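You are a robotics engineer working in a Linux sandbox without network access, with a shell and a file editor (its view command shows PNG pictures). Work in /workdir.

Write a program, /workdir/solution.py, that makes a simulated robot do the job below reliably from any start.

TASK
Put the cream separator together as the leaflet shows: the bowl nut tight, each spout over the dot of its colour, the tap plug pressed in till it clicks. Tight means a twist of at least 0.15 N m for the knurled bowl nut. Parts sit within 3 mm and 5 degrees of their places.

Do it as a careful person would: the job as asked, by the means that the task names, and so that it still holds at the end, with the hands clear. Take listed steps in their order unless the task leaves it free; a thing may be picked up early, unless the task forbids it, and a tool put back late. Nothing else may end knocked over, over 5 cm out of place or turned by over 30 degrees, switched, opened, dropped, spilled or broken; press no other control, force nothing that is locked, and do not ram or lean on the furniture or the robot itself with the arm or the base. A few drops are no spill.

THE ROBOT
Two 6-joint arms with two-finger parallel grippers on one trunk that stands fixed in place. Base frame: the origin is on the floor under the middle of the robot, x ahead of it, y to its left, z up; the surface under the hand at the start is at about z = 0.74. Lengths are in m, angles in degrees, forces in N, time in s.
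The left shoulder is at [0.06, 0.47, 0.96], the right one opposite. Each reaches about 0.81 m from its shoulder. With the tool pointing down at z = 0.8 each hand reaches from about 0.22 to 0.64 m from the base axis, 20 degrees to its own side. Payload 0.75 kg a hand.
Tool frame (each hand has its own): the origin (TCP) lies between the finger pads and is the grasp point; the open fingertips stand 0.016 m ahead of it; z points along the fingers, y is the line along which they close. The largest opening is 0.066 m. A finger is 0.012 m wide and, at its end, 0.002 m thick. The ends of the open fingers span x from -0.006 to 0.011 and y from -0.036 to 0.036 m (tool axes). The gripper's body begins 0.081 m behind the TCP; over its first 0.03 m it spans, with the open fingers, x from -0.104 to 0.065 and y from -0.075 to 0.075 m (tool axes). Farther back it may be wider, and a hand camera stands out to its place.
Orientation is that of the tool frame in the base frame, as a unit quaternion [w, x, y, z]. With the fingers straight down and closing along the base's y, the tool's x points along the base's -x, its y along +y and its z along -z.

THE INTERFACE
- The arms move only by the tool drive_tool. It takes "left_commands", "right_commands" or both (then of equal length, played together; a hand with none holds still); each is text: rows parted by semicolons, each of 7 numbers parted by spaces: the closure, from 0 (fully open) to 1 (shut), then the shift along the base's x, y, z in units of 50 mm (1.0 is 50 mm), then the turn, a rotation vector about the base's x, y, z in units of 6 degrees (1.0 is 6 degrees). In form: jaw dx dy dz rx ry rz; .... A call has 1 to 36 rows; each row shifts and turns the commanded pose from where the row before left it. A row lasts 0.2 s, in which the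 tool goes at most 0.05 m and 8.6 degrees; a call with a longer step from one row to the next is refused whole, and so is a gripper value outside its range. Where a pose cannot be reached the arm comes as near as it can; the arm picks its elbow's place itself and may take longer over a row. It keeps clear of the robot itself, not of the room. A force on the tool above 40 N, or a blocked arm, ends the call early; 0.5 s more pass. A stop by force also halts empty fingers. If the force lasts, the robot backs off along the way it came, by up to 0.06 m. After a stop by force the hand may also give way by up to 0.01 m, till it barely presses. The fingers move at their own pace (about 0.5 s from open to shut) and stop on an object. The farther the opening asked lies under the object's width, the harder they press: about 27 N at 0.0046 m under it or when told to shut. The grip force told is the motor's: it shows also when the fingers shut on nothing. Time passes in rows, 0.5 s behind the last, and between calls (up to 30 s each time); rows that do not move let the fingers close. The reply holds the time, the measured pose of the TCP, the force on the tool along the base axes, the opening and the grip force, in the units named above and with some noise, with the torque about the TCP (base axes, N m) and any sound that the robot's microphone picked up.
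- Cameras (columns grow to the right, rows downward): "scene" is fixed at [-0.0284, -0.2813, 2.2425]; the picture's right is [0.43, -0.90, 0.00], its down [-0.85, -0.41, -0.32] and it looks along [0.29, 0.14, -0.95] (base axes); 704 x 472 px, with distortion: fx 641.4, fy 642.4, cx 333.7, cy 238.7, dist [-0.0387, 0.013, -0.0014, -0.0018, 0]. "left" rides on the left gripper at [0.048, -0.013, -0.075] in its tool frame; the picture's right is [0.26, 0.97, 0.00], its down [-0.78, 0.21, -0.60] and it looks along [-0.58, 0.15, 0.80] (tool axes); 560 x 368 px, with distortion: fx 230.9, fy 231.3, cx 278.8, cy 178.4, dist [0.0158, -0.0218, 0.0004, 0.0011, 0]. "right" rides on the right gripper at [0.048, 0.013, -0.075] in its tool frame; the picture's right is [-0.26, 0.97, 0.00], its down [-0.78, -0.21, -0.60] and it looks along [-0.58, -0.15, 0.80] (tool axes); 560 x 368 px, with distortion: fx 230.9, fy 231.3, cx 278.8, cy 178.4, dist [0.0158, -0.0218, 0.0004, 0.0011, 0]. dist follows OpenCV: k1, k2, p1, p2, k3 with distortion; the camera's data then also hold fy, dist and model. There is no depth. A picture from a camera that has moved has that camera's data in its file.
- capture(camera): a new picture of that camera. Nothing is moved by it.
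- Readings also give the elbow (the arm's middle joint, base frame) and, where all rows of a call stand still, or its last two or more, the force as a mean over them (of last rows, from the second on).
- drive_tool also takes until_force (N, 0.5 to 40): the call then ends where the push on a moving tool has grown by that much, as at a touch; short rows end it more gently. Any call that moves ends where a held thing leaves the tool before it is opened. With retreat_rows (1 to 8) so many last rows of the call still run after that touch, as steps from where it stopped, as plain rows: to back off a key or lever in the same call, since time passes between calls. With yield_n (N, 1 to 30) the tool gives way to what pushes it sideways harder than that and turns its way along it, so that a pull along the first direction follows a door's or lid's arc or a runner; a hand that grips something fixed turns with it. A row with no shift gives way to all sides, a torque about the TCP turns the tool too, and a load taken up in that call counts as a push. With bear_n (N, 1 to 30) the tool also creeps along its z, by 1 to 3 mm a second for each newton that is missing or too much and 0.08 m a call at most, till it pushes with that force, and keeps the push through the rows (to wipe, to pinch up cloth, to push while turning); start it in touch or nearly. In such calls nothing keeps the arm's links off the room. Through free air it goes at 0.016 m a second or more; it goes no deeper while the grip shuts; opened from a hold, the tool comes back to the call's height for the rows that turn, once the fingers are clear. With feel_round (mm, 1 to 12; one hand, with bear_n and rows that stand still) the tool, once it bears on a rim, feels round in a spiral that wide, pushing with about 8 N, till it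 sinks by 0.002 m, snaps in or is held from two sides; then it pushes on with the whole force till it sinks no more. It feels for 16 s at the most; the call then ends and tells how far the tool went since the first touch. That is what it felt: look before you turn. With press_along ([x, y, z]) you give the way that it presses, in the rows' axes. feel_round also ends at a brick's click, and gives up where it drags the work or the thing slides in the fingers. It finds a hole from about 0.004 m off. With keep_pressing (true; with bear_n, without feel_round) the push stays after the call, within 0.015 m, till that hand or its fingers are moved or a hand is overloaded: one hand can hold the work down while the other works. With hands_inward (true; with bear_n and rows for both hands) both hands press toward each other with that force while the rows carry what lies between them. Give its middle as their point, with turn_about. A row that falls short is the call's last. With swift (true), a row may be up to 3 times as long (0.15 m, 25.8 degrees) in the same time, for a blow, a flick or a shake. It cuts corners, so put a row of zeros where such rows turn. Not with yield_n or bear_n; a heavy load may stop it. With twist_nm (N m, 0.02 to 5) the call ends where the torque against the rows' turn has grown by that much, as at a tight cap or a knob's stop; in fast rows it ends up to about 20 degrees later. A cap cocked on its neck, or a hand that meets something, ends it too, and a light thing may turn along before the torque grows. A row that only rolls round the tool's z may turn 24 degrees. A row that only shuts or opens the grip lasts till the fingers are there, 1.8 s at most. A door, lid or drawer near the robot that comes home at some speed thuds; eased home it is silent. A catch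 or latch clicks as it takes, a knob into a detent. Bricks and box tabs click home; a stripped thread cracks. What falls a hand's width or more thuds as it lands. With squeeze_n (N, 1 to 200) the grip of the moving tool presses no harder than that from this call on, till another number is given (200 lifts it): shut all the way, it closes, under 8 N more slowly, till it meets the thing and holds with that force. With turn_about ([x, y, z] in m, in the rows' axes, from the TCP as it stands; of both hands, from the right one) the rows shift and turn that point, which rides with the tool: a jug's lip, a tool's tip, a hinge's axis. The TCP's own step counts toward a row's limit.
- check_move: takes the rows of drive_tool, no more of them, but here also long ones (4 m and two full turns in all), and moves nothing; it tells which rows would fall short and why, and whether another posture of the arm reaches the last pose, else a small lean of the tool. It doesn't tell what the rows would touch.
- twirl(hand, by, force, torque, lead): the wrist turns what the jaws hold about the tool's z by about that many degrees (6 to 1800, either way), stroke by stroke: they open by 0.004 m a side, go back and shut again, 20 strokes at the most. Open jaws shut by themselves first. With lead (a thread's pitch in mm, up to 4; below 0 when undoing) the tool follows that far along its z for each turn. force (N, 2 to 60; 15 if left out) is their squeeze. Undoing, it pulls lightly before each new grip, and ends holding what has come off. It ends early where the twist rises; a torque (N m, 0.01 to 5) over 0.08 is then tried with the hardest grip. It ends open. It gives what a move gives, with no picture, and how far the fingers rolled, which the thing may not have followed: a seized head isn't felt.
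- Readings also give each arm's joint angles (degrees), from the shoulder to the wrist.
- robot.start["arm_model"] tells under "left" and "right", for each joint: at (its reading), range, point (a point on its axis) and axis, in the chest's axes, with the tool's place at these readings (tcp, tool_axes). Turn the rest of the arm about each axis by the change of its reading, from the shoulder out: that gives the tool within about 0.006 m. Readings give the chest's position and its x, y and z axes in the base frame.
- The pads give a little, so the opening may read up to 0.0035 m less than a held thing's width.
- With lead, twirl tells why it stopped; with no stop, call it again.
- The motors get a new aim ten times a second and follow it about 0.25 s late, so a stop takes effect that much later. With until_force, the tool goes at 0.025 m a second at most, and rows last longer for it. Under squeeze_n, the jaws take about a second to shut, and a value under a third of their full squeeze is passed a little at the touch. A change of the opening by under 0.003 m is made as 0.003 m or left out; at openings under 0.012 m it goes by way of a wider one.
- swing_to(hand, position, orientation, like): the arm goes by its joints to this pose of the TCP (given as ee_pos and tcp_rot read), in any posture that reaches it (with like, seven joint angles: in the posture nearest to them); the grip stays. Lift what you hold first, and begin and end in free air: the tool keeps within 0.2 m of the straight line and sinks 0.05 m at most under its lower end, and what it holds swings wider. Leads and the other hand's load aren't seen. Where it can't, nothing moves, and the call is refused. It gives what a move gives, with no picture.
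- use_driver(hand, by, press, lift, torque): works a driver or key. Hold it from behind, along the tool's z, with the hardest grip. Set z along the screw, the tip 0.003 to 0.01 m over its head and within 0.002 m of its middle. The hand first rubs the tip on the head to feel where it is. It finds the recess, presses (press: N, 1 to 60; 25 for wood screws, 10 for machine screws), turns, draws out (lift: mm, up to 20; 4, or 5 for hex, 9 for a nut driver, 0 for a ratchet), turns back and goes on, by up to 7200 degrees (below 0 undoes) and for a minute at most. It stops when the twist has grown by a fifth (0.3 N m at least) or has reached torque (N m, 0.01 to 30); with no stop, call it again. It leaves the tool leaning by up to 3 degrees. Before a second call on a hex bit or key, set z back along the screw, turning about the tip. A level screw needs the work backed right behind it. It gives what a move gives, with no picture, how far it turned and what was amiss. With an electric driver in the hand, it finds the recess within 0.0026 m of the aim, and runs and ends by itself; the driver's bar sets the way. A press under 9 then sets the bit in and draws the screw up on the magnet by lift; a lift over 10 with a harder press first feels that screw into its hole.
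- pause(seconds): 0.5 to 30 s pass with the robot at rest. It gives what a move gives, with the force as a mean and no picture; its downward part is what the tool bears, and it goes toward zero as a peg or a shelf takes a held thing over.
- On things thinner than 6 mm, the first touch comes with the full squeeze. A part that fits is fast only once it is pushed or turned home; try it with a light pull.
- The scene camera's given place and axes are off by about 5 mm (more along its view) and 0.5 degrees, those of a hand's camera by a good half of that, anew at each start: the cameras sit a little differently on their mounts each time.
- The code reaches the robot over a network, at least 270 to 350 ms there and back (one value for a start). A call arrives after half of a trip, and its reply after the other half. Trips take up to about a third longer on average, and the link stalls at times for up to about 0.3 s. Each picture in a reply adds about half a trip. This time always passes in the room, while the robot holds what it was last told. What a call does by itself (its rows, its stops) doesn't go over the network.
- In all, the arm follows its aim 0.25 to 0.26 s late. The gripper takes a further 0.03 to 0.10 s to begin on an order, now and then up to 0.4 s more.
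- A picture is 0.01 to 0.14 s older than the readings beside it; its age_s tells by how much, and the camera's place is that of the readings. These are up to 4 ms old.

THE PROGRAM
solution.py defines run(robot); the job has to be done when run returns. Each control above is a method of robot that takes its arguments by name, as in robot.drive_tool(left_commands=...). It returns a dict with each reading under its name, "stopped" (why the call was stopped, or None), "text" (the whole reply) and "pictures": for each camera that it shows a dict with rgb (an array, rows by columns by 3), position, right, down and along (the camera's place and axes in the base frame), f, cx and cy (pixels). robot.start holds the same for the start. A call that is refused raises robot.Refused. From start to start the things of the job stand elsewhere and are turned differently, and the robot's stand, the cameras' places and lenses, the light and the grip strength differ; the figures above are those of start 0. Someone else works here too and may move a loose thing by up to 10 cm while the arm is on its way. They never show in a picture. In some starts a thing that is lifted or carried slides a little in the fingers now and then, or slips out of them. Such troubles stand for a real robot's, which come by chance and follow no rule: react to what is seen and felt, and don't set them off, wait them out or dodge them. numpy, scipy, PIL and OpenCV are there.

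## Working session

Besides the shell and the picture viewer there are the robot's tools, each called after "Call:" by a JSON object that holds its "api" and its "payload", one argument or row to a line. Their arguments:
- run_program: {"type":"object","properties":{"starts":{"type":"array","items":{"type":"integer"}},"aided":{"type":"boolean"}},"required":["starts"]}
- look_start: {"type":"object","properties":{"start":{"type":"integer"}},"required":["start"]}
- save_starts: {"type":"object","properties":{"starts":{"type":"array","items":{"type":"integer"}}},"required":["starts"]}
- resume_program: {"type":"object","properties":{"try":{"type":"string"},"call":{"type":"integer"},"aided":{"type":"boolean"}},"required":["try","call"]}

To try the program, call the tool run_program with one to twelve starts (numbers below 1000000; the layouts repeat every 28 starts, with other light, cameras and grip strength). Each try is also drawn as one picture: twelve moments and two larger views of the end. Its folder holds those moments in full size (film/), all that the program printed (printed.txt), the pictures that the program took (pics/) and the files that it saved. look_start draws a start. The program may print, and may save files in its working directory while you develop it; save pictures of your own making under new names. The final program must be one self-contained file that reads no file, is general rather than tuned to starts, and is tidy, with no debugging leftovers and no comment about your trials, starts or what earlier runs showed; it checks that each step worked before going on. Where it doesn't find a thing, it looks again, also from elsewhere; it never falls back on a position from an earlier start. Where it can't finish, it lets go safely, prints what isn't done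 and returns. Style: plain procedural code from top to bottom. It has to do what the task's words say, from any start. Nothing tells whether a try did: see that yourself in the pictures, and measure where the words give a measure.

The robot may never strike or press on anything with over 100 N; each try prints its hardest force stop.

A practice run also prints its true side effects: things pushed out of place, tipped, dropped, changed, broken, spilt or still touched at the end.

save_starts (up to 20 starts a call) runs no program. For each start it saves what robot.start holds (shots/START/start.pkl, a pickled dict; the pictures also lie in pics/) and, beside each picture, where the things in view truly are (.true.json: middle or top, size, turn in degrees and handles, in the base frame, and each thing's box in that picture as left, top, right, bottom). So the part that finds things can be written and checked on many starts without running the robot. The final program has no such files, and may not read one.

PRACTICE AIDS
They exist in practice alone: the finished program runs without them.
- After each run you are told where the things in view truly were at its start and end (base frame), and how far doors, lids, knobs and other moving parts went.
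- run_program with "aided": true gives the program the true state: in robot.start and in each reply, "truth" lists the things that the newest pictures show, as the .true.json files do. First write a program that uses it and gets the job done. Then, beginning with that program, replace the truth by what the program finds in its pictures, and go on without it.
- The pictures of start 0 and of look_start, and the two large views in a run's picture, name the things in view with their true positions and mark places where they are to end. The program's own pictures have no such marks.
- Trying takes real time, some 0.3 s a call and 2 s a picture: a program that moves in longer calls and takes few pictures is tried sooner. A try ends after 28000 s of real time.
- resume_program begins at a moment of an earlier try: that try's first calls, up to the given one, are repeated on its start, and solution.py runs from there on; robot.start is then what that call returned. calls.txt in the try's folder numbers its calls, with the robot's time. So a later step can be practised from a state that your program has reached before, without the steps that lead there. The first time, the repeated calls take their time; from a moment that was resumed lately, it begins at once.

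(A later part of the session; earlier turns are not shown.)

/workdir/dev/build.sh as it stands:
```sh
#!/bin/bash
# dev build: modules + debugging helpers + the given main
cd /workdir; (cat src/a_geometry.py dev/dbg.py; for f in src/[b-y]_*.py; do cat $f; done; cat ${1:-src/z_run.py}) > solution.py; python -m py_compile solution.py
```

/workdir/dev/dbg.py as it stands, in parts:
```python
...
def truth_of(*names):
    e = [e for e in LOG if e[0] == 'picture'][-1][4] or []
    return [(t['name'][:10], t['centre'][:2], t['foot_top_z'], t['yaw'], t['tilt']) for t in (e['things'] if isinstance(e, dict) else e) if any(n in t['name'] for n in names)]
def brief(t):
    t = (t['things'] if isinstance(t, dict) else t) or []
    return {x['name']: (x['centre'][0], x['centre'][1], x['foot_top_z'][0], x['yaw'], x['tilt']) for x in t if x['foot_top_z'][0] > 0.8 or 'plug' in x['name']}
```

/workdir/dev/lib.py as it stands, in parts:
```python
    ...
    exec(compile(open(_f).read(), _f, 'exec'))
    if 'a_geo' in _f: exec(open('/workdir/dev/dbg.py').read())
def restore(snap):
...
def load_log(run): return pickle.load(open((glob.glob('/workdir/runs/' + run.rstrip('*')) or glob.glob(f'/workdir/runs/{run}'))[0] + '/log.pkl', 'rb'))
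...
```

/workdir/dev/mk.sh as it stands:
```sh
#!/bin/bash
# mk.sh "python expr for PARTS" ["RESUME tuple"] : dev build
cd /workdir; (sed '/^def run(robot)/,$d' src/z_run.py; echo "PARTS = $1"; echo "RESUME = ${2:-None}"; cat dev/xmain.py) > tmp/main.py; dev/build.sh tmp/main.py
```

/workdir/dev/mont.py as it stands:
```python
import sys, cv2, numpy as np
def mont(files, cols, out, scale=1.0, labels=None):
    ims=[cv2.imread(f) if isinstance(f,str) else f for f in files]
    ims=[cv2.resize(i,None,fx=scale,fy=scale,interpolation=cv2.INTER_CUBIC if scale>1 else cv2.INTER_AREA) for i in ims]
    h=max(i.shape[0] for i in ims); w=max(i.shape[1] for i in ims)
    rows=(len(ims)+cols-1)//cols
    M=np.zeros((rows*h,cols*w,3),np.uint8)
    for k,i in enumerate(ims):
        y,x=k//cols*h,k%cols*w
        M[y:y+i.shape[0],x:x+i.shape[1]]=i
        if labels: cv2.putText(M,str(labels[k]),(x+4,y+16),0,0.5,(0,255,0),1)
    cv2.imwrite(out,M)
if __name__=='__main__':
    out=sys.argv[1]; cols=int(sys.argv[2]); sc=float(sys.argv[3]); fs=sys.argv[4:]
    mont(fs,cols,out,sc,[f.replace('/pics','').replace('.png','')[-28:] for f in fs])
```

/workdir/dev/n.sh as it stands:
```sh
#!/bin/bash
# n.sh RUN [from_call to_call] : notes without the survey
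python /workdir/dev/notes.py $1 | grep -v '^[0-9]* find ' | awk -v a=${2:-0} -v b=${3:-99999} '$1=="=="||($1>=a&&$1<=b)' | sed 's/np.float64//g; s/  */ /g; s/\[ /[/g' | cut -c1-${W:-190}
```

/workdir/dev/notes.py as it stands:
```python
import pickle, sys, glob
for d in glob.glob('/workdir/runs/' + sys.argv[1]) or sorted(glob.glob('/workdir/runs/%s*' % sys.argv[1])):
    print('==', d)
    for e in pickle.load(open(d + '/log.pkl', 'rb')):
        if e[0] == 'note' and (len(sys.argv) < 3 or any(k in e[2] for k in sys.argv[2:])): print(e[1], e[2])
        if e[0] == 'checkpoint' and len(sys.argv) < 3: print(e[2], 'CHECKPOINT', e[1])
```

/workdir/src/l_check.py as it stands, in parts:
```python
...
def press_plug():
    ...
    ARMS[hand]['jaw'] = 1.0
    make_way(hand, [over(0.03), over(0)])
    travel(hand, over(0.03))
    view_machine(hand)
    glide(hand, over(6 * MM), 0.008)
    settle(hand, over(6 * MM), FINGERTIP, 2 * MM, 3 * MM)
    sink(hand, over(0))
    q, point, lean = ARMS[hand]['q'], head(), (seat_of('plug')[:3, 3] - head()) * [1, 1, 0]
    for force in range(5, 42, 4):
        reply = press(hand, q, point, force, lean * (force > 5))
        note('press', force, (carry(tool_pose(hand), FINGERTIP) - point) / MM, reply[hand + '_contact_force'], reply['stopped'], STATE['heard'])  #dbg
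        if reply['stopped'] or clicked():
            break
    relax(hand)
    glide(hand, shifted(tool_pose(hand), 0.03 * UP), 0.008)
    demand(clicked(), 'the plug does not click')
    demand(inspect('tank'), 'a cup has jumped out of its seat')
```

```bash
cd /workdir; python - <<'E'
s=open('dev/dbg.py').read()
s=s.replace("for x in t if x['foot_top_z'][0] > 0.8 or 'plug' in x['name']}","for x in t if 'foot_top_z' in x and (x['foot_top_z'][0] > 0.8 or 'plug' in x['name'])}")
s=s.replace("if any(n in t['name'] for n in names)]","if 'foot_top_z' in t and any(n in t['name'] for n in names)]")
open('dev/dbg.py','w').write(s)
E
ls runs | tail -8; for r in 024_start2 024_start21; do W=170 dev/n.sh $r | grep -B6 -A6 TROUBLE | head -30; done; for r in 024_start1 024_start22 024_start2 024_start6; do W=150 dev/n.sh $r | grep -E "press|inspect . plug"; done
```

```text
023_start3
023_start6
024_start1
024_start2
024_start20
024_start21
024_start22
024_start6
97 watch l chamber 0.65 [None, 0.84, 0.81] [0.8 5.8 0.5 0. ] [1.2 6. 0.4 0. ]
100 inspect l chamber 0.66 [None, 0.83, 0.83] [0.6 0.1 0.2 0. ]
100 DONE fit the chamber [('skim milk ', [0.436, -0.024], [0.829, 0.887], 125.0, 0), ('cream spou', [0.435, -0.076], [0.879, 0.921], -125.0, 0), ('float cham', [0.454, -0
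100 CHECKPOINT 5 fit the chamber
100 plan float left 30 2.68
102 take look float None [0. 0. 0. 0. 0. 0.]
102 TROUBLE fit_part ('float',) a part is no longer where it was 
106 post left 1 6
108 inspect l chamber 0.67 [None, None, 0.85] [0.2 0.3 0.3 0. ]
110 search float left [380. 420. 1000.]
110 found float [402.1 476.6 741.5]
110 plan float left 35 2.62
113 take look float 0.79 [-1.9 0.9 2.4 -6. 1.6 0. ]
113 watch l chamber 0.54 [None, 0.75, 0.7] [0.4 3.6 0.4 0. ] [0.5 3.3 0.5 0. ]
116 inspect l chamber 0.62 [None, 0.8, 0.82] [0.2 0.3 0.3 0. ]
116 DONE fit the chamber [('skim milk ', [0.387, -0.024], [0.829, 0.887], 124.0, 0), ('cream spou', [0.386, -0.078], [0.879, 0.921], -126.0, 0), ('float cham', [0.405, -0
116 CHECKPOINT 5 fit the chamber
116 plan float left 30 1.65
118 take look float None [0. 0. 0. 0. 0. 0.]
118 TROUBLE fit_part ('float',) a part is no longer where it was 
122 post left 3 2
124 inspect l chamber 0.63 [None, 0.79, 0.85] [0.2 0.7 0.1 0. ]
126 search float left [490. 420. 1000.]
126 found float [594.1 419.9 742.4]
126 plan float left 30 1.72
128 take look float 0.85 [-3.4 1.5 4.6 -4.2 3.8 0. ]
130 take look float 0.83 [0.2 0.1 -0.2 -0.6 0.1 -0. ]
132 closed [-0.1 -0.3 -0. ] after [-2.4 -0.1 -0.7] width 12.80 28.80
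134 sight float 0.81 moved [-0.7 -0.1 0.4 -0.1 -0.7 0. ] [None, None, None, None] w 12.80
137 sight float 0.80 moved [-0.2 -0.1 0.3 -0.6 -0.3 0. ] [None, None, None, 0.77] w 12.80
137 post right 6 3
139 watch r float 0.72 [None, 0.83, 0.65, 0.56] [1.8 48.3 0.7 0. ] [1.7 48.1 0.7 0. ]
140 TROUBLE fit_part ('float',) 'foot_top_z' Traceback (most recent call last):
143 TROUBLE fit_part ('float',) 'foot_top_z' Traceback (most recent call last):
146 TROUBLE fit_part ('float',) 'foot_top_z' Traceback (most recent call last):
149 TROUBLE fit_part ('float',) 'foot_top_z' Traceback (most recent call last):
152 TROUBLE fit_part ('float',) 'foot_top_z' Traceback (most recent call last):
154 CRASH Traceback (most recent call last):
155 CRASH Traceback (most recent call last):
187 inspect l plug 0.58 [None, None, 0.87, None, None, 0.68] [2. -0.1 1.4 0. ]
188 inspect l plug 0.66 [None, None, None, None, None, 0.68] [1.4 -1.4 3.6 0. ]
188 press with right 0.70 20.00
194 press 5 [2.1 0.2 2. ] [5.2, 6.9, 8.8] None 
195 press 9 [1.1 1.4 2.2] [2.6, 0.1, 6.9] None 
196 press 13 [-0.2 2.1 1.9] [2.5, 1.2, 10.6] None 
197 press 17 [-0.9 1.8 1.7] [2.4, -0.6, 10.2] None 
198 press 21 [-2.4 2.4 1.5] [5.5, 2.9, 17.1] None 
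199 press 25 [-0.2 0.3 0.7] [1.7, -1.9, 12.8] None snap
203 DONE press in the plug 
203 CHECKPOINT 9 press in the plug
207 inspect l plug 0.60 [None, None, 0.83, None, None, 0.61] [0.8 0.4 3.3 0. ]
208 inspect l plug 0.60 [None, None, 0.83, None, None, 0.61] [0.7 0.4 3.1 0. ]
208 press with right 0.78 20.00
214 press 5 [-1.5 -1.6 -2.3] [-3.4, -2.2, -3.1] None 
215 press 9 [-2. -2. -2.5] [-7.7, -7.8, -3.0] None 
216 press 13 [-2.1 -2.2 -2.7] [-2.5, -1.3, 4.2] None 
217 press 17 [-3. -3.8 -2.8] [-4.1, -4.9, 3.3] None 
218 press 21 [-2.9 -4.4 -3.1] [-0.1, -1.3, 10.1] None 
219 press 25 [-2.6 -5.3 -3.2] [-0.7, -0.8, 14.2] None 
220 press 29 [-3. -4. -3.1] [5.6, 5.5, 17.1] None snap
224 DONE press in the plug 
224 CHECKPOINT 9 press in the plug
179 inspect l plug 0.75 [None, None, 0.87, None, None, 0.72] [1.1 -0.3 2.4 0. ]
180 inspect l plug 0.76 [None, None, 0.88, None, None, 0.72] [1.2 -0.5 2.5 0. ]
180 press with right 1.31 30.00
186 press 5 [-1.6 -1.7 -2.3] [-1.9, -3.5, 0.0] None 
187 press 9 [-2.1 -1.8 -2.1] [-10.9, -11.2, -4.7] None 
188 press 13 [-2.6 -2.1 -2.6] [-3.3, -3.1, 3.0] None 
189 press 17 [-2.5 -2.7 -3.3] [5.2, 5.2, 11.8] None snap
193 DONE press in the plug 
193 CHECKPOINT 9 press in the plug
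182 inspect l plug 0.79 [None, None, 0.91, None, None, 0.8] [1. -0.5 2.5 0. ]
183 inspect l plug 0.77 [None, None, 0.91, None, None, 0.81] [1. -0.4 2.4 0. ]
183 press with right 0.99 30.00
189 press 5 [-3. -0.3 -1. ] [-1.7, -1.7, 0.4] None 
190 press 9 [-4.1 -0.9 -0.9] [-2.8, -2.8, 2.4] None 
191 press 13 [-4.6 -1.4 -1.6] [1.2, -0.9, 7.4] None 
192 press 17 [-4.9 -1.8 -1.2] [-1.5, -1.9, 5.7] None snap
196 DONE press in the plug 
196 CHECKPOINT 9 press in the plug
```

```bash
cd /workdir; sed -i 's/for force in range(5, 42, 4):/for force in range(5, 58, 4):/' src/l_check.py; cut -c1-400 tmp/dry_a.txt | sed -n '4p;7p;12,30p'; dev/mk.sh "['base','ring','hood','nut']"; grep -n "def steps" -A14 solution.py | head -20
```

```text
5 (505 calls 88s) disc 1: l take>travel room -7 apart 82 | disc 3: watch l disc 3 None  | disc 5: watch l disc 5 None  | disc 6: watch l disc 6 None  | top disc: watch l top disc Non | hood: watch l hood None [] | blue spout: no post left | yellow spout: pipe unseen | relay float 1.0>0.7 | plug: FAIL no hand can bring it home in fit_part
8 (496 calls 85s) base: watch l base None [] | disc 1: l take>travel room -7 apart 45 | disc 3: watch l disc 3 None  | disc 5: watch l disc 5 None  | disc 6: watch l disc 6 None  | top disc: watch l top disc Non | relay plug 2.9>1.0 | blue spout: watch l blue spout N | float: FAIL no hand can bring it home in fit_part
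2346:def steps():
2347-    """The job in the leaflet's order: what each step is to achieve, the step and its part."""
2348-    for name in SEATS:
2349-        if name == 'blue spout':
2350-            yield 'bring the plug within reach', lay_out_plug, ()
2351-        yield 'fit the ' + name, fit_part, (name,)
2352-        if name == 'nut':
2353-            yield 'tighten the nut', tighten, ()
2354-        if name == 'plug':
2355-            yield 'press in the plug', press_plug, ()
2356-        if name in DOTS or name == 'plug':
2357-            yield 'set the spouts over their dots', set_spouts, ()
2358-
2359-
2360-PARTS = ['base','ring','hood','nut']
```

Call:
{"api": "run_program", "payload": {
  "starts": [3,5,8,12,20,27],
  "aided": true
}}

```text
start 3: the program ran to its end; ended at 3184 s after 1266 calls; force stops 2, the hardest at 40 N; side effects: none; picture: runs/025_start3/film.png
truly, at the start (base frame, m): bowl base middle [0.504, 0.04, 0.783], turned 14.0 degrees; sealing ring middle [0.304, 0.325, 0.76], turned -92.0 degrees; cone disc middle [0.301, 0.235, 0.772], turned -92.0 degrees; cone disc middle [0.297, 0.146, 0.772], turned -92.0 degrees; cone disc middle [0.294, 0.056, 0.772], turned -92.0 degrees; cone disc middle [0.394, 0.322, 0.772], turned -92.0 degrees; cone disc middle [0.391, 0.232, 0.772], turned -92.0 degrees; cone disc middle [0.387, 0.142, 0.772], turned -92.0 degrees; brass top disc middle [0.384, 0.052, 0.777], turned -92.0 degrees; bowl hood middle [0.516, 0.172, 0.773], turned -8.0 degrees; skim milk spout middle [0.331, -0.268, 0.769], turned -15.0 degrees; cream spout middle [0.273, -0.475, 0.761], turned -113.0 degrees; float chamber middle [0.576, -0.302, 0.763], turned -47.0 degrees; milk float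 middle [0.519, 0.269, 0.753], turned 5.0 degrees; milk tank middle [0.513, -0.475, 0.78], turned 2.0 degrees; knurled bowl nut middle [0.469, 0.368, 0.746], turned 89.0 degrees
truly, at the end (base frame, m): bowl base middle [0.405, -0.1, 0.871], turned -68.0 degrees; sealing ring middle [0.405, -0.1, 0.835], turned -60.0 degrees; cone disc middle [0.302, 0.236, 0.772], turned -92.0 degrees; cone disc middle [0.298, 0.146, 0.772], turned -92.0 degrees; cone disc middle [0.294, 0.056, 0.772], turned -92.0 degrees; cone disc middle [0.395, 0.322, 0.772], turned -92.0 degrees; cone disc middle [0.391, 0.232, 0.772], turned -92.0 degrees; cone disc middle [0.388, 0.142, 0.772], turned -92.0 degrees; brass top disc middle [0.384, 0.052, 0.777], turned -92.0 degrees; bowl hood middle [0.405, -0.1, 0.871], turned -95.0 degrees; skim milk spout middle [0.331, -0.268, 0.769], turned -15.0 degrees; cream spout middle [0.273, -0.475, 0.761], turned -113.0 degrees; float chamber middle [0.576, -0.302, 0.763], turned -47.0 degrees; milk float middle [0.519, 0.269, 0.753], turned 5.0 degrees; milk tank middle [0.513, -0.475, 0.78], turned 2.0 degrees; knurled bowl nut middle [0.405, -0.1, 0.91], turned -140.0 degrees
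fit_part ring it does not sit right
fit_part nut it does not sit right
tighten stopped in row 1 (left hand): the held thing left the tool; the commanded pose is now the measured one
tighten stopped in row 4 (left hand): the held thing left the tool; the commanded pose is now the measured one
tighten its twist does not rise
tighten its twist does not rise
tighten its twist does not rise
tighten its twist does not rise
CRASH RuntimeError('its twist does not rise')

start 5: the program ran to its end; ended at 1935 s after 788 calls; force stops 2, the hardest at 40 N; side effects: none; picture: runs/025_start5/film.png
truly, at the start (base frame, m): bowl base middle [0.517, 0.238, 0.783], turned 151.0 degrees; sealing ring middle [0.302, 0.293, 0.76], turned -86.0 degrees; cone disc middle [0.308, 0.204, 0.772], turned -86.0 degrees; cone disc middle [0.313, 0.114, 0.772], turned -86.0 degrees; cone disc middle [0.319, 0.024, 0.772], turned -86.0 degrees; cone disc middle [0.392, 0.299, 0.772], turned -86.0 degrees; cone disc middle [0.397, 0.209, 0.772], turned -86.0 degrees; cone disc middle [0.403, 0.119, 0.772], turned -86.0 degrees; brass top disc middle [0.408, 0.03, 0.777], turned -86.0 degrees; bowl hood middle [0.547, 0.05, 0.773], turned 37.0 degrees; skim milk spout middle [0.438, -0.289, 0.769], turned -3.0 degrees; cream spout middle [0.361, -0.505, 0.761], turned -73.0 degrees; float chamber middle [0.619, -0.368, 0.763], turned -74.0 degrees; milk float middle [0.613, 0.154, 0.753], turned 99.0 degrees; milk tank middle [0.564, -0.621, 0.78], turned -55.0 degrees; knurled bowl nut middle [0.529, 0.354, 0.746], turned 111.0 degrees
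truly, at the end (base frame, m): bowl base middle [0.455, -0.15, 0.871], turned 16.0 degrees; sealing ring middle [0.455, -0.15, 0.835], turned -18.0 degrees; cone disc middle [0.307, 0.204, 0.772], turned -86.0 degrees; cone disc middle [0.313, 0.114, 0.772], turned -86.0 degrees; cone disc middle [0.319, 0.024, 0.772], turned -86.0 degrees; cone disc middle [0.392, 0.299, 0.772], turned -86.0 degrees; cone disc middle [0.397, 0.209, 0.772], turned -86.0 degrees; cone disc middle [0.403, 0.119, 0.772], turned -86.0 degrees; brass top disc middle [0.408, 0.03, 0.777], turned -86.0 degrees; bowl hood middle [0.455, -0.15, 0.871], turned -34.0 degrees; skim milk spout middle [0.438, -0.289, 0.769], turned -3.0 degrees; cream spout middle [0.361, -0.505, 0.761], turned -73.0 degrees; float chamber middle [0.619, -0.368, 0.763], turned -74.0 degrees; milk float middle [0.613, 0.154, 0.753], turned 99.0 degrees; milk tank middle [0.564, -0.621, 0.78], turned -55.0 degrees; knurled bowl nut middle [0.455, -0.15, 0.91], turned 51.0 degrees
tighten its twist does not rise
tighten its twist does not rise
tighten stopped in row 3 (left hand): the held thing left the tool; the commanded pose is now the measured one
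tighten stopped in row 3 (left hand): the force on the tool passed its limit at 40 N (the readings are from after the stop) (hand on the other arm); the commanded pose is now the measured one
tighten stopped in row 3 (left hand): the held thing left the tool; the commanded pose is now the measured one
tighten stopped in row 4 (left hand): the held thing left the tool; the commanded pose is now the measured one
CRASH RuntimeError('stopped in row 4 (left hand): the held thing left the tool; the commanded pose is now the measured one')

start 8: the program ran to its end; ended at 174 s after 53 calls; force stops 0; side effects: none; picture: runs/025_start8/film.png
truly, at the start (base frame, m): bowl base middle [0.576, -0.005, 0.783], turned -179.0 degrees; sealing ring middle [0.308, 0.291, 0.76], turned -80.0 degrees; cone disc middle [0.324, 0.203, 0.772], turned -80.0 degrees; cone disc middle [0.34, 0.114, 0.772], turned -80.0 degrees; cone disc middle [0.356, 0.026, 0.772], turned -80.0 degrees; cone disc middle [0.396, 0.307, 0.772], turned -80.0 degrees; cone disc middle [0.412, 0.219, 0.772], turned -80.0 degrees; cone disc middle [0.428, 0.13, 0.772], turned -80.0 degrees; brass top disc middle [0.445, 0.042, 0.777], turned -80.0 degrees; bowl hood middle [0.583, 0.142, 0.773], turned -86.0 degrees; skim milk spout middle [0.381, -0.318, 0.769], turned -15.0 degrees; cream spout middle [0.336, -0.524, 0.761], turned -79.0 degrees; float chamber middle [0.615, -0.344, 0.763], turned -171.0 degrees; milk float middle [0.605, 0.305, 0.753], turned -16.0 degrees; milk tank middle [0.565, -0.61, 0.78], turned 130.0 degrees; knurled bowl nut middle [0.613, 0.374, 0.746], turned -127.0 degrees
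truly, at the end (base frame, m): bowl base middle [0.576, -0.005, 0.783], turned -179.0 degrees; sealing ring middle [0.308, 0.291, 0.76], turned -80.0 degrees; cone disc middle [0.324, 0.203, 0.772], turned -80.0 degrees; cone disc middle [0.34, 0.114, 0.772], turned -80.0 degrees; cone disc middle [0.356, 0.026, 0.772], turned -80.0 degrees; cone disc middle [0.396, 0.307, 0.772], turned -80.0 degrees; cone disc middle [0.412, 0.219, 0.772], turned -80.0 degrees; cone disc middle [0.428, 0.13, 0.772], turned -80.0 degrees; brass top disc middle [0.445, 0.042, 0.777], turned -80.0 degrees; bowl hood middle [0.583, 0.142, 0.773], turned -86.0 degrees; skim milk spout middle [0.381, -0.318, 0.769], turned -15.0 degrees; cream spout middle [0.336, -0.524, 0.761], turned -79.0 degrees; float chamber middle [0.615, -0.344, 0.763], turned -171.0 degrees; milk float middle [0.605, 0.305, 0.753], turned -16.0 degrees; milk tank middle [0.565, -0.61, 0.78], turned 130.0 degrees; knurled bowl nut middle [0.613, 0.374, 0.746], turned -127.0 degrees
truly, parts that move: separator crank turns from 0 (shut) to 360 (open) degrees: 0 at the start, 0 to 0 on the way, 0 at the end
CRASH RuntimeError('the base is nowhere to be seen')

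start 12: the program ran to its end; ended at 3219 s after 1284 calls; force stops 0; side effects: none; picture: runs/025_start12/film.png
truly, at the start (base frame, m): bowl base middle [0.5, 0.05, 0.783], turned -90.0 degrees; sealing ring middle [0.245, 0.319, 0.76], turned -87.0 degrees; cone disc middle [0.25, 0.229, 0.772], turned -87.0 degrees; cone disc middle [0.255, 0.139, 0.772], turned -87.0 degrees; cone disc middle [0.26, 0.049, 0.772], turned -87.0 degrees; cone disc middle [0.335, 0.324, 0.772], turned -87.0 degrees; cone disc middle [0.34, 0.234, 0.772], turned -87.0 degrees; cone disc middle [0.345, 0.144, 0.772], turned -87.0 degrees; brass top disc middle [0.35, 0.054, 0.777], turned -87.0 degrees; bowl hood middle [0.466, 0.166, 0.773], turned 131.0 degrees; skim milk spout middle [0.331, -0.268, 0.769], turned -15.0 degrees; cream spout middle [0.27, -0.456, 0.761], turned -110.0 degrees; float chamber middle [0.652, -0.225, 0.763], turned 112.0 degrees; milk float middle [0.575, 0.227, 0.753], turned -77.0 degrees; milk tank middle [0.493, -0.492, 0.78], turned 159.0 degrees; knurled bowl nut middle [0.477, 0.271, 0.746], turned -98.0 degrees
truly, at the end (base frame, m): bowl base middle [0.405, -0.1, 0.871], turned -110.0 degrees; sealing ring middle [0.406, -0.1, 0.835], turned 82.0 degrees; cone disc middle [0.25, 0.229, 0.772], turned -87.0 degrees; cone disc middle [0.255, 0.139, 0.772], turned -87.0 degrees; cone disc middle [0.26, 0.049, 0.772], turned -87.0 degrees; cone disc middle [0.335, 0.324, 0.772], turned -87.0 degrees; cone disc middle [0.34, 0.234, 0.772], turned -87.0 degrees; cone disc middle [0.345, 0.144, 0.772], turned -87.0 degrees; brass top disc middle [0.35, 0.054, 0.777], turned -87.0 degrees; bowl hood middle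 [0.405, -0.101, 0.871], turned 119.0 degrees; skim milk spout middle [0.331, -0.268, 0.769], turned -15.0 degrees; cream spout middle [0.27, -0.456, 0.761], turned -110.0 degrees; float chamber middle [0.652, -0.225, 0.763], turned 112.0 degrees; milk float middle [0.575, 0.227, 0.753], turned -77.0 degrees; milk tank middle [0.493, -0.492, 0.78], turned 159.0 degrees; knurled bowl nut middle [0.405, -0.1, 0.91], turned -159.0 degrees
fit_part ring it does not sit right
tighten its twist does not rise
tighten its twist does not rise
tighten its twist does not rise
tighten its twist does not rise
tighten its twist does not rise
tighten stopped in row 1 (left hand): the held thing left the tool; the commanded pose is now the measured one
CRASH RuntimeError('stopped in row 1 (left hand): the held thing left the tool; the commanded pose is now the measured one')

start 20: the program ran to its end; ended at 4619 s after 1991 calls; force stops 1, the hardest at 40 N; side effects: none; picture: runs/025_start20/film.png
truly, at the start (base frame, m): sealing ring middle [0.333, 0.453, 0.76], turned -95.0 degrees; cone disc middle [0.325, 0.364, 0.772], turned -95.0 degrees; cone disc middle [0.316, 0.274, 0.772], turned -95.0 degrees; cone disc middle [0.308, 0.185, 0.772], turned -95.0 degrees; cone disc middle [0.423, 0.445, 0.772], turned -95.0 degrees; cone disc middle [0.414, 0.355, 0.772], turned -95.0 degrees; cone disc middle [0.406, 0.266, 0.772], turned -95.0 degrees; brass top disc middle [0.397, 0.176, 0.777], turned -95.0 degrees; bowl hood middle [0.53, 0.304, 0.773], turned 114.0 degrees; skim milk spout middle [0.381, -0.168, 0.769], turned -15.0 degrees; cream spout middle [0.41, -0.377, 0.761], turned -93.0 degrees; float chamber middle [0.615, -0.21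, 0.763], turned 144.0 degrees; milk float middle [0.548, 0.403, 0.753], turned -93.0 degrees; milk tank middle [0.594, -0.428, 0.78], turned -32.0 degrees; knurled bowl nut middle [0.611, 0.448, 0.746], turned 121.0 degrees; tap stand middle [0.31, 0.0, 0.75], turned -90.0 degrees
truly, at the end (base frame, m): bowl base middle [0.455, 0.0, 0.871], turned -105.0 degrees; sealing ring middle [0.455, 0.0, 0.835], turned 39.0 degrees; cone disc middle [0.325, 0.364, 0.772], turned -95.0 degrees; cone disc middle [0.316, 0.274, 0.772], turned -95.0 degrees; cone disc middle [0.308, 0.185, 0.772], turned -95.0 degrees; cone disc middle [0.423, 0.445, 0.772], turned -95.0 degrees; cone disc middle [0.414, 0.355, 0.772], turned -95.0 degrees; cone disc middle [0.406, 0.266, 0.772], turned -95.0 degrees; brass top disc middle [0.397, 0.176, 0.777], turned -95.0 degrees; bowl hood middle [0.455, 0.0, 0.871], turned 106.0 degrees; skim milk spout middle [0.381, -0.168, 0.769], turned -15.0 degrees; cream spout middle [0.41, -0.377, 0.761], turned -93.0 degrees; float chamber middle [0.615, -0.21, 0.763], turned 144.0 degrees; milk float middle [0.548, 0.403, 0.753], turned -93.0 degrees; milk tank middle [0.594, -0.428, 0.78], turned -32.0 degrees; knurled bowl nut middle [0.455, 0.0, 0.91], turned -110.0 degrees
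truly, parts that move: separator crank turns from 0 (shut) to 360 (open) degrees: 0 at the start, 0 to 0 on the way, 0 at the end
fit_part hood stopped in row 6 (left hand): the force on the tool passed its limit at 40 N (the readings are from after the stop); the commanded pose is now the measured one
tighten its twist does not rise
tighten its twist does not rise
tighten its twist does not rise
tighten its twist does not rise
tighten its twist does not rise
tighten its twist does not rise
CRASH RuntimeError('its twist does not rise')

start 27: the program ran to its end; ended at 2234 s after 899 calls; force stops 2, the hardest at 40 N; side effects: none; picture: runs/025_start27/film.png
truly, at the start (base frame, m): bowl base middle [0.472, 0.028, 0.783], turned -88.0 degrees; sealing ring middle [0.227, 0.258, 0.76], turned -87.0 degrees; cone disc middle [0.233, 0.168, 0.772], turned -87.0 degrees; cone disc middle [0.238, 0.079, 0.772], turned -87.0 degrees; cone disc middle [0.244, -0.011, 0.772], turned -87.0 degrees; cone disc middle [0.317, 0.264, 0.772], turned -87.0 degrees; cone disc middle [0.323, 0.174, 0.772], turned -87.0 degrees; cone disc middle [0.328, 0.084, 0.772], turned -87.0 degrees; brass top disc middle [0.333, -0.006, 0.777], turned -87.0 degrees; bowl hood middle [0.446, 0.165, 0.773], turned 74.0 degrees; skim milk spout middle [0.362, -0.288, 0.769], turned -167.0 degrees; cream spout middle [0.262, -0.496, 0.761], turned 74.0 degrees; float chamber middle [0.548, -0.336, 0.763], turned -133.0 degrees; milk float middle [0.445, 0.358, 0.753], turned 75.0 degrees; milk tank middle [0.527, -0.538, 0.78], turned -108.0 degrees; knurled bowl nut middle [0.497, 0.259, 0.746], turned -17.0 degrees
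truly, at the end (base frame, m): bowl base middle [0.405, -0.15, 0.871], turned -124.0 degrees; sealing ring middle [0.405, -0.151, 0.835], turned -59.0 degrees; cone disc middle [0.233, 0.168, 0.772], turned -87.0 degrees; cone disc middle [0.238, 0.079, 0.772], turned -87.0 degrees; cone disc middle [0.244, -0.011, 0.772], turned -87.0 degrees; cone disc middle [0.317, 0.264, 0.772], turned -87.0 degrees; cone disc middle [0.323, 0.174, 0.772], turned -87.0 degrees; cone disc middle [0.328, 0.084, 0.772], turned -87.0 degrees; brass top disc middle [0.333, -0.006, 0.777], turned -87.0 degrees; bowl hood middle [0.405, -0.151, 0.871], turned 76.0 degrees; skim milk spout middle [0.362, -0.288, 0.769], turned -167.0 degrees; cream spout middle [0.262, -0.496, 0.761], turned 74.0 degrees; float chamber middle [0.548, -0.336, 0.763], turned -133.0 degrees; milk float middle [0.445, 0.358, 0.753], turned 75.0 degrees; milk tank middle [0.527, -0.538, 0.78], turned -108.0 degrees; knurled bowl nut middle [0.405, -0.15, 0.91], turned -107.0 degrees
fit_part ring stopped in row 3 (left hand): the force on the tool passed its limit at 40 N (the readings are from after the stop); the commanded pose is now the measured one
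tighten it does not run down
tighten stopped in row 6 (left hand): the held thing left the tool; the commanded pose is now the measured one
tighten stopped in row 8 (left hand): the held thing left the tool; the commanded pose is now the measured one
tighten stopped in row 4 (left hand): the force on the tool passed its limit at 40 N (the readings are from after the stop); the commanded pose is now the measured one
tighten its twist does not rise
tighten stopped in row 1 (left hand): the held thing left the tool; the commanded pose is now the measured one
CRASH RuntimeError('stopped in row 1 (left hand): the held thing left the tool; the commanded pose is now the measured one')
```

```bash
cd /workdir; W=200 dev/n.sh 025_start12 | awk '/strokes/{c++} c==1' | head -64
```

```text
127 strokes right (10, -85, 1.5) 150.00 1.78
129 watch l nut 0.87 [0.62, None, None] [0.4 0.5 0.6 0. ] [1.1 0.3 0.4 0. ]
135 watch r nut None [0.53, None, None] [1.1 0.3 0.4 0. ] [1.1 0.3 0.4 0. ]
138 stroke -149.75 gap 8.87 torque 0.08 w 26.00 hold 56.20 7.20 None 
143 stroke -149.52 gap 8.25 torque 0.11 w 27.60 hold 56.20 7.80 None 
153 stroke -149.21 gap 7.62 torque 0.11 w 27.80 hold 56.10 7.30 None 
157 watch l nut 0.65 [0.6, None, None] [1.1 -1.6 0.4 0. ] [0.9 -1.5 0.4 0. ]
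157 [('bowl hood', [0.403, -0.097], [0.837, 0.907], 80.0, 2), ('knurled bo', [0.405, -0.099], [0.911, 0.924], 98.0, 0)]
159 stroke -149.85 gap 7.08 torque 0.04 w 26.00 hold 56.00 7.20 None 
164 stroke -149.82 gap 6.45 torque 0.11 w 26.00 hold 56.00 6.10 None 
169 stroke -149.74 gap 5.83 torque 0.10 w 27.60 hold 55.90 7.20 None 
173 watch l nut 0.65 [0.62, None, None] [0.9 -3.4 0.4 0. ] [0.7 -3.6 0.5 0. ]
173 [('bowl hood', [0.404, -0.096], [0.837, 0.907], 81.0, 2), ('knurled bo', [0.405, -0.099], [0.909, 0.922], 23.0, 0)]
176 stroke -149.76 gap 4.96 torque 0.10 w 27.70 hold 55.80 6.80 None 
182 stroke -149.66 gap 4.33 torque 0.14 w 25.90 hold 55.80 6.30 None 
188 stroke -149.65 gap 3.71 torque 0.12 w 26.10 hold 55.70 5.90 None 
192 watch l nut 0.75 [0.6, None, None] [0.7 -5.5 0.5 0. ] [0.6 -5.6 0.3 0. ]
192 [('bowl hood', [0.404, -0.097], [0.837, 0.907], 82.0, 3), ('knurled bo', [0.405, -0.099], [0.907, 0.921], -52.0, 0)]
194 stroke -149.76 gap 2.97 torque 0.09 w 26.10 hold 55.70 5.40 None 
199 stroke -149.44 gap 2.35 torque 0.10 w 26.10 hold 55.70 5.60 None 
204 stroke -149.56 gap 1.73 torque 0.10 w 27.20 hold 55.70 5.60 None 
208 watch l nut 0.69 [0.61, None, None] [0.6 -7.5 0.3 0. ] [0.6 -7.3 0.4 0. ]
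208 [('bowl hood', [0.404, -0.097], [0.837, 0.907], 82.0, 3), ('knurled bo', [0.405, -0.099], [0.906, 0.919], -106.0, 0)]
210 stroke -146.03 gap 1.24 torque -0.05 w 25.90 hold 54.80 1.20 stopped in row 23 (left hand): the held thing left the tool; the commanded pose is now the measured one 
214 watch l nut 0.67 [0.61, None, None] [0.6 -7.9 0.4 0. ] [0.6 -7.8 0.5 0. ]
214 [('bowl hood', [0.404, -0.099], [0.838, 0.904], 65.0, 0), ('knurled bo', [0.405, -0.1], [0.905, 0.918], 132.0, 0)]
217 stroke -149.63 gap 0.74 torque 0.07 w 26.00 hold 54.50 0.10 None 
221 watch l nut 0.66 [0.65, None, None] [0.6 -8.5 0.5 0. ] [0.6 -8.1 0.4 0. ]
221 [('bowl hood', [0.404, -0.099], [0.838, 0.904], 19.0, 0), ('knurled bo', [0.405, -0.1], [0.905, 0.918], -8.0, 0)]
225 stroke -149.35 gap 0.48 torque 0.14 w 27.60 hold 56.20 10.20 None 
229 watch l nut 0.66 [0.59, None, None] [0.6 -8.6 0.4 0. ] [0.9 -9.2 0.4 0. ]
229 [('bowl hood', [0.404, -0.098], [0.838, 0.904], 18.0, 0), ('knurled bo', [0.405, -0.099], [0.904, 0.917], -156.0, 0)]
232 stroke -148.98 gap -0.61 torque 0.33 w 26.10 hold 56.20 7.90 None 
236 watch l nut 0.63 [0.61, None, None] [0.9 -9.2 0.4 0. ] [0.9 -9.5 0.3 0. ]
236 [('bowl hood', [0.405, -0.099], [0.838, 0.904], -8.0, 0), ('knurled bo', [0.405, -0.1], [0.904, 0.917], 86.0, 0)]
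239 stroke -25.93 gap -0.92 torque 0.03 w 26.00 hold 54.40 1.20 stopped in row 6 (left hand): the held thing left the tool; the commanded pose is now the measured one 
243 watch l nut None [0.69, 0.54, None] [0.9 -9.5 0.3 0. ] [0.8 -9.4 0.3 0. ]
243 [('bowl hood', [0.405, -0.099], [0.838, 0.904], -21.0, 0), ('knurled bo', [0.405, -0.1], [0.904, 0.917], 73.0, 0)]
246 stroke -149.54 gap -0.81 torque 0.12 w 27.90 hold 54.10 0.00 None 
250 watch l nut None [0.67, None, 0.79] [0.8 -9.4 0.3 0. ] [0.9 -9.3 0.3 0. ]
250 [('bowl hood', [0.406, -0.101], [0.838, 0.904], -171.0, 0), ('knurled bo', [0.405, -0.1], [0.904, 0.917], -77.0, 0)]
253 stroke -149.55 gap -0.14 torque 0.09 w 26.20 hold 54.10 0.10 None 
257 watch l nut None [0.68, None, None] [0.9 -9.3 0.3 0. ] [0.9 -9.3 0.3 0. ]
257 [('bowl hood', [0.404, -0.099], [0.838, 0.904], 35.0, 0), ('knurled bo', [0.405, -0.1], [0.904, 0.917], 129.0, 0)]
261 stroke -149.80 gap -0.14 torque 0.11 w 26.00 hold 54.10 0.00 None 
265 watch l nut None [0.67, None, 0.58] [0.9 -9.3 0.3 0. ] [0.9 -9.3 0.3 0. ]
265 [('bowl hood', [0.406, -0.1], [0.838, 0.904], -103.0, 0), ('knurled bo', [0.405, -0.1], [0.904, 0.917], -9.0, 0)]
268 stroke -149.87 gap -0.05 torque 0.07 w 26.10 hold 54.20 0.10 None 
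272 watch l nut None [0.67, None, None] [0.9 -9.3 0.3 0. ] [0.9 -9.3 0.3 0. ]
272 [('bowl hood', [0.404, -0.101], [0.838, 0.904], 122.0, 0), ('knurled bo', [0.405, -0.1], [0.904, 0.917], -144.0, 0)]
275 stroke -149.53 gap -0.05 torque 0.11 w 27.60 hold 54.30 0.70 None 
279 watch l nut None [0.7, None, None] [0.9 -9.3 0.3 0. ] [0.9 -9.3 0.3 0. ]
279 [('bowl hood', [0.405, -0.099], [0.838, 0.904], -25.0, 0), ('knurled bo', [0.405, -0.1], [0.904, 0.917], 69.0, 0)]
282 stroke -149.43 gap -0.05 torque 0.12 w 27.80 hold 54.20 0.40 None 
286 watch l nut None [0.69, None, 0.79] [0.9 -9.3 0.3 0. ] [0.9 -9.3 0.3 0. ]
286 [('bowl hood', [0.405, -0.101], [0.838, 0.904], -175.0, 0), ('knurled bo', [0.405, -0.1], [0.904, 0.917], -81.0, 0)]
289 stroke -149.41 gap -0.09 torque 0.09 w 26.20 hold 53.90 0.00 None 
293 watch l nut None [0.69, None, None] [0.9 -9.3 0.3 0. ] [0.9 -9.3 0.3 0. ]
293 [('bowl hood', [0.405, -0.099], [0.838, 0.904], 35.0, 0), ('knurled bo', [0.405, -0.1], [0.904, 0.917], 129.0, 0)]
297 stroke -150.04 gap -0.09 torque 0.11 w 26.10 hold 54.10 0.00 None 
301 watch l nut None [0.69, None, 0.65] [0.9 -9.3 0.3 0. ] [0.9 -9.3 0.3 0. ]
301 [('bowl hood', [0.406, -0.1], [0.838, 0.904], -102.0, 0), ('knurled bo', [0.405, -0.1], [0.904, 0.917], -8.0, 0)]
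304 stroke -149.78 gap -0.08 torque 0.11 w 27.60 hold 54.20 0.00 None 
308 watch l nut None [0.67, None, None] [0.9 -9.3 0.3 0. ] [0.9 -9.3 0.3 0. ]
```

```bash
cd /workdir; cut -c1-330 tmp/dry_a.txt | sed -n '12,30p'; ps aux | grep dry.py | head -2
```

```text
13 (525 calls 74s) disc 1: l take>travel room -7 apart 97 | disc 3: watch l disc 3 None  | blue spout: no post left | yellow spout: watch l yellow spout | relay plug 8.7>0.9
14 (532 calls 67s) disc 1: l take>travel room -9 apart 92 | disc 1: watch r disc 1 None  | disc 2: watch r disc 2 None  | disc 3: watch r disc 3 None  | disc 4: watch r disc 4 None  | disc 5: watch r disc 5 None  | disc 6: watch r disc 6 None  | top disc: watch r top disc Non | hood: watch r hood None [] | nut: watch r nut None 
15 (504 calls 152s) disc 1: no post left | top disc: watch l top disc Non | blue spout: no post left
16 (510 calls 62s) disc 1: l take>travel room -8 apart 89 | blue spout: no post left
17 (559 calls 81s) disc 1: l take>travel room -8 apart 56 | disc 3: watch l disc 3 None  | disc 6: watch l disc 6 None  | top disc: watch l top disc Non | relay nut 3.4>1.9 | nut: no post left | relay plug 9.2>1.2 | blue spout: watch l blue spout N | blue spout: no post left | relay float 0.9>2.0
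18 (501 calls 67s) disc 1: l take>travel room -7 apart 84 | blue spout: watch r blue spout N | blue spout: pipe unseen | plug: l take>take room -2 apart 143
19 (504 calls 69s) blue spout: no post left
23 (534 calls 61s) disc 1: l take>travel room -9 apart 75 | plan disc 4 left 45 7.6 | disc 5: watch l disc 5 None  | disc 6: watch l disc 6 None  | top disc: watch l top disc Non | relay plug 1.9>1.1 | blue spout: watch l blue spout N | blue spout: no post left | relay float 3.7>1.1
24 (531 calls 78s) disc 1: no post left | disc 2: watch l disc 2 None  | top disc: watch l top disc Non | relay plug 7.0>1.0 | bring plug w: r take>take room -2 apart 103 | bring plug w: r take>take room -4 apart 95 | blue spout: no post left
25 (526 calls 74s) relay plug 2.5>0.9 | bring plug w: r take>draw_out room -3 apart 141 | bring plug w: r take>draw_out room -10 apart 143 | blue spout: no post left
26 (485 calls 60s) disc 1: l take>travel room -9 apart 91 | disc 2: watch l disc 2 None  | blue spout: no post left | plug: FAIL no hand can bring it home in fit_part
27 (542 calls 76s) top disc: watch l top disc Non | relay plug 3.3>0.9 | blue spout: watch l blue spout N | blue spout: no post left | yellow spout: watch l yellow spout | relay float 0.9>1.2
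agent    10839  0.0  0.0   4320  2688 ?        S    07:24   0:00 grep dry.py
```

```bash
cd /workdir; cat > tmp/a.py <<'E'
exec(open('/workdir/dev/lib.py').read())
T0=None
for s in (3,5,12,20,27):
    L=load_log('025_start%d'%s); N=[e for e in L if e[0]=='note' and e[4] is not None]
    T0=T0 or N[0][3]
    marks=[e for e in N if e[2].startswith(('DONE','TROUBLE','CRASH','dots'))]
    print(s,[(e[2][:4],e[1],int(e[4]),int((e[3]-T0)/60)) for e in marks])
P=[e for e in L if e[0]=='picture'][-5][4]; P=P['things'] if isinstance(P,dict) else P
print([t for t in P if 'nut' in t['name']])
E
python tmp/a.py
```

```text
3 [('dots', 26, 45, 1), ('DONE', 48, 119, 2), ('TROU', 95, 199, 4), ('DONE', 100, 203, 4), ('DONE', 122, 248, 5), ('TROU', 148, 294, 6), ('DONE', 153, 298, 6), ('TROU', 271, 646, 20), ('TROU', 303, 715, 23), ('TROU', 542, 1331, 57), ('TROU', 786, 1950, 94), ('TROU', 1020, 2558, 134), ('TROU', 1261, 3174, 171), ('CRAS', 1263, 3174, 171)]
5 [('dots', 26, 43, 1), ('DONE', 52, 122, 2), ('DONE', 77, 174, 3), ('DONE', 104, 230, 5), ('DONE', 131, 288, 6), ('TROU', 331, 840, 28), ('TROU', 565, 1426, 53), ('TROU', 690, 1725, 69), ('TROU', 696, 1731, 69), ('TROU', 763, 1885, 77), ('TROU', 781, 1919, 78), ('CRAS', 783, 1919, 78)]
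12 [('dots', 26, 44, 1), ('DONE', 48, 117, 2), ('TROU', 76, 173, 4), ('DONE', 81, 177, 4), ('DONE', 104, 221, 4), ('DONE', 127, 260, 5), ('TROU', 330, 814, 24), ('TROU', 561, 1387, 54), ('TROU', 784, 1962, 82), ('TROU', 1009, 2533, 116), ('TROU', 1237, 3127, 149), ('TROU', 1274, 3195, 151), ('CRAS', 1276, 3195, 151)]
20 [('dots', 26, 43, 1), ('DONE', 48, 114, 2), ('DONE', 68, 156, 3), ('TROU', 69, 160, 3), ('DONE', 100, 215, 4), ('DONE', 123, 252, 5), ('TROU', 406, 956, 32), ('TROU', 730, 1696, 56), ('TROU', 1048, 2430, 82), ('TROU', 1361, 3155, 109), ('TROU', 1671, 3881, 135), ('TROU', 1986, 4610, 163), ('CRAS', 1988, 4610, 163)]
27 [('dots', 26, 44, 1), ('DONE', 48, 117, 2), ('TROU', 75, 178, 3), ('DONE', 82, 186, 3), ('DONE', 105, 232, 4), ('DONE', 124, 271, 5), ('TROU', 307, 791, 19), ('TROU', 528, 1338, 44), ('TROU', 565, 1425, 48), ('TROU', 575, 1445, 49), ('TROU', 816, 2042, 81), ('TROU', 889, 2209, 90), ('CRAS', 891, 2209, 90)]
[{'name': 'knurled bowl nut', 'centre': [0.405, -0.15, 0.91], 'size': [0.029, 0.029, 0.013], 'yaw': 175.0, 'tilt': 0, 'foot_top_z': [0.904, 0.917]}]
```

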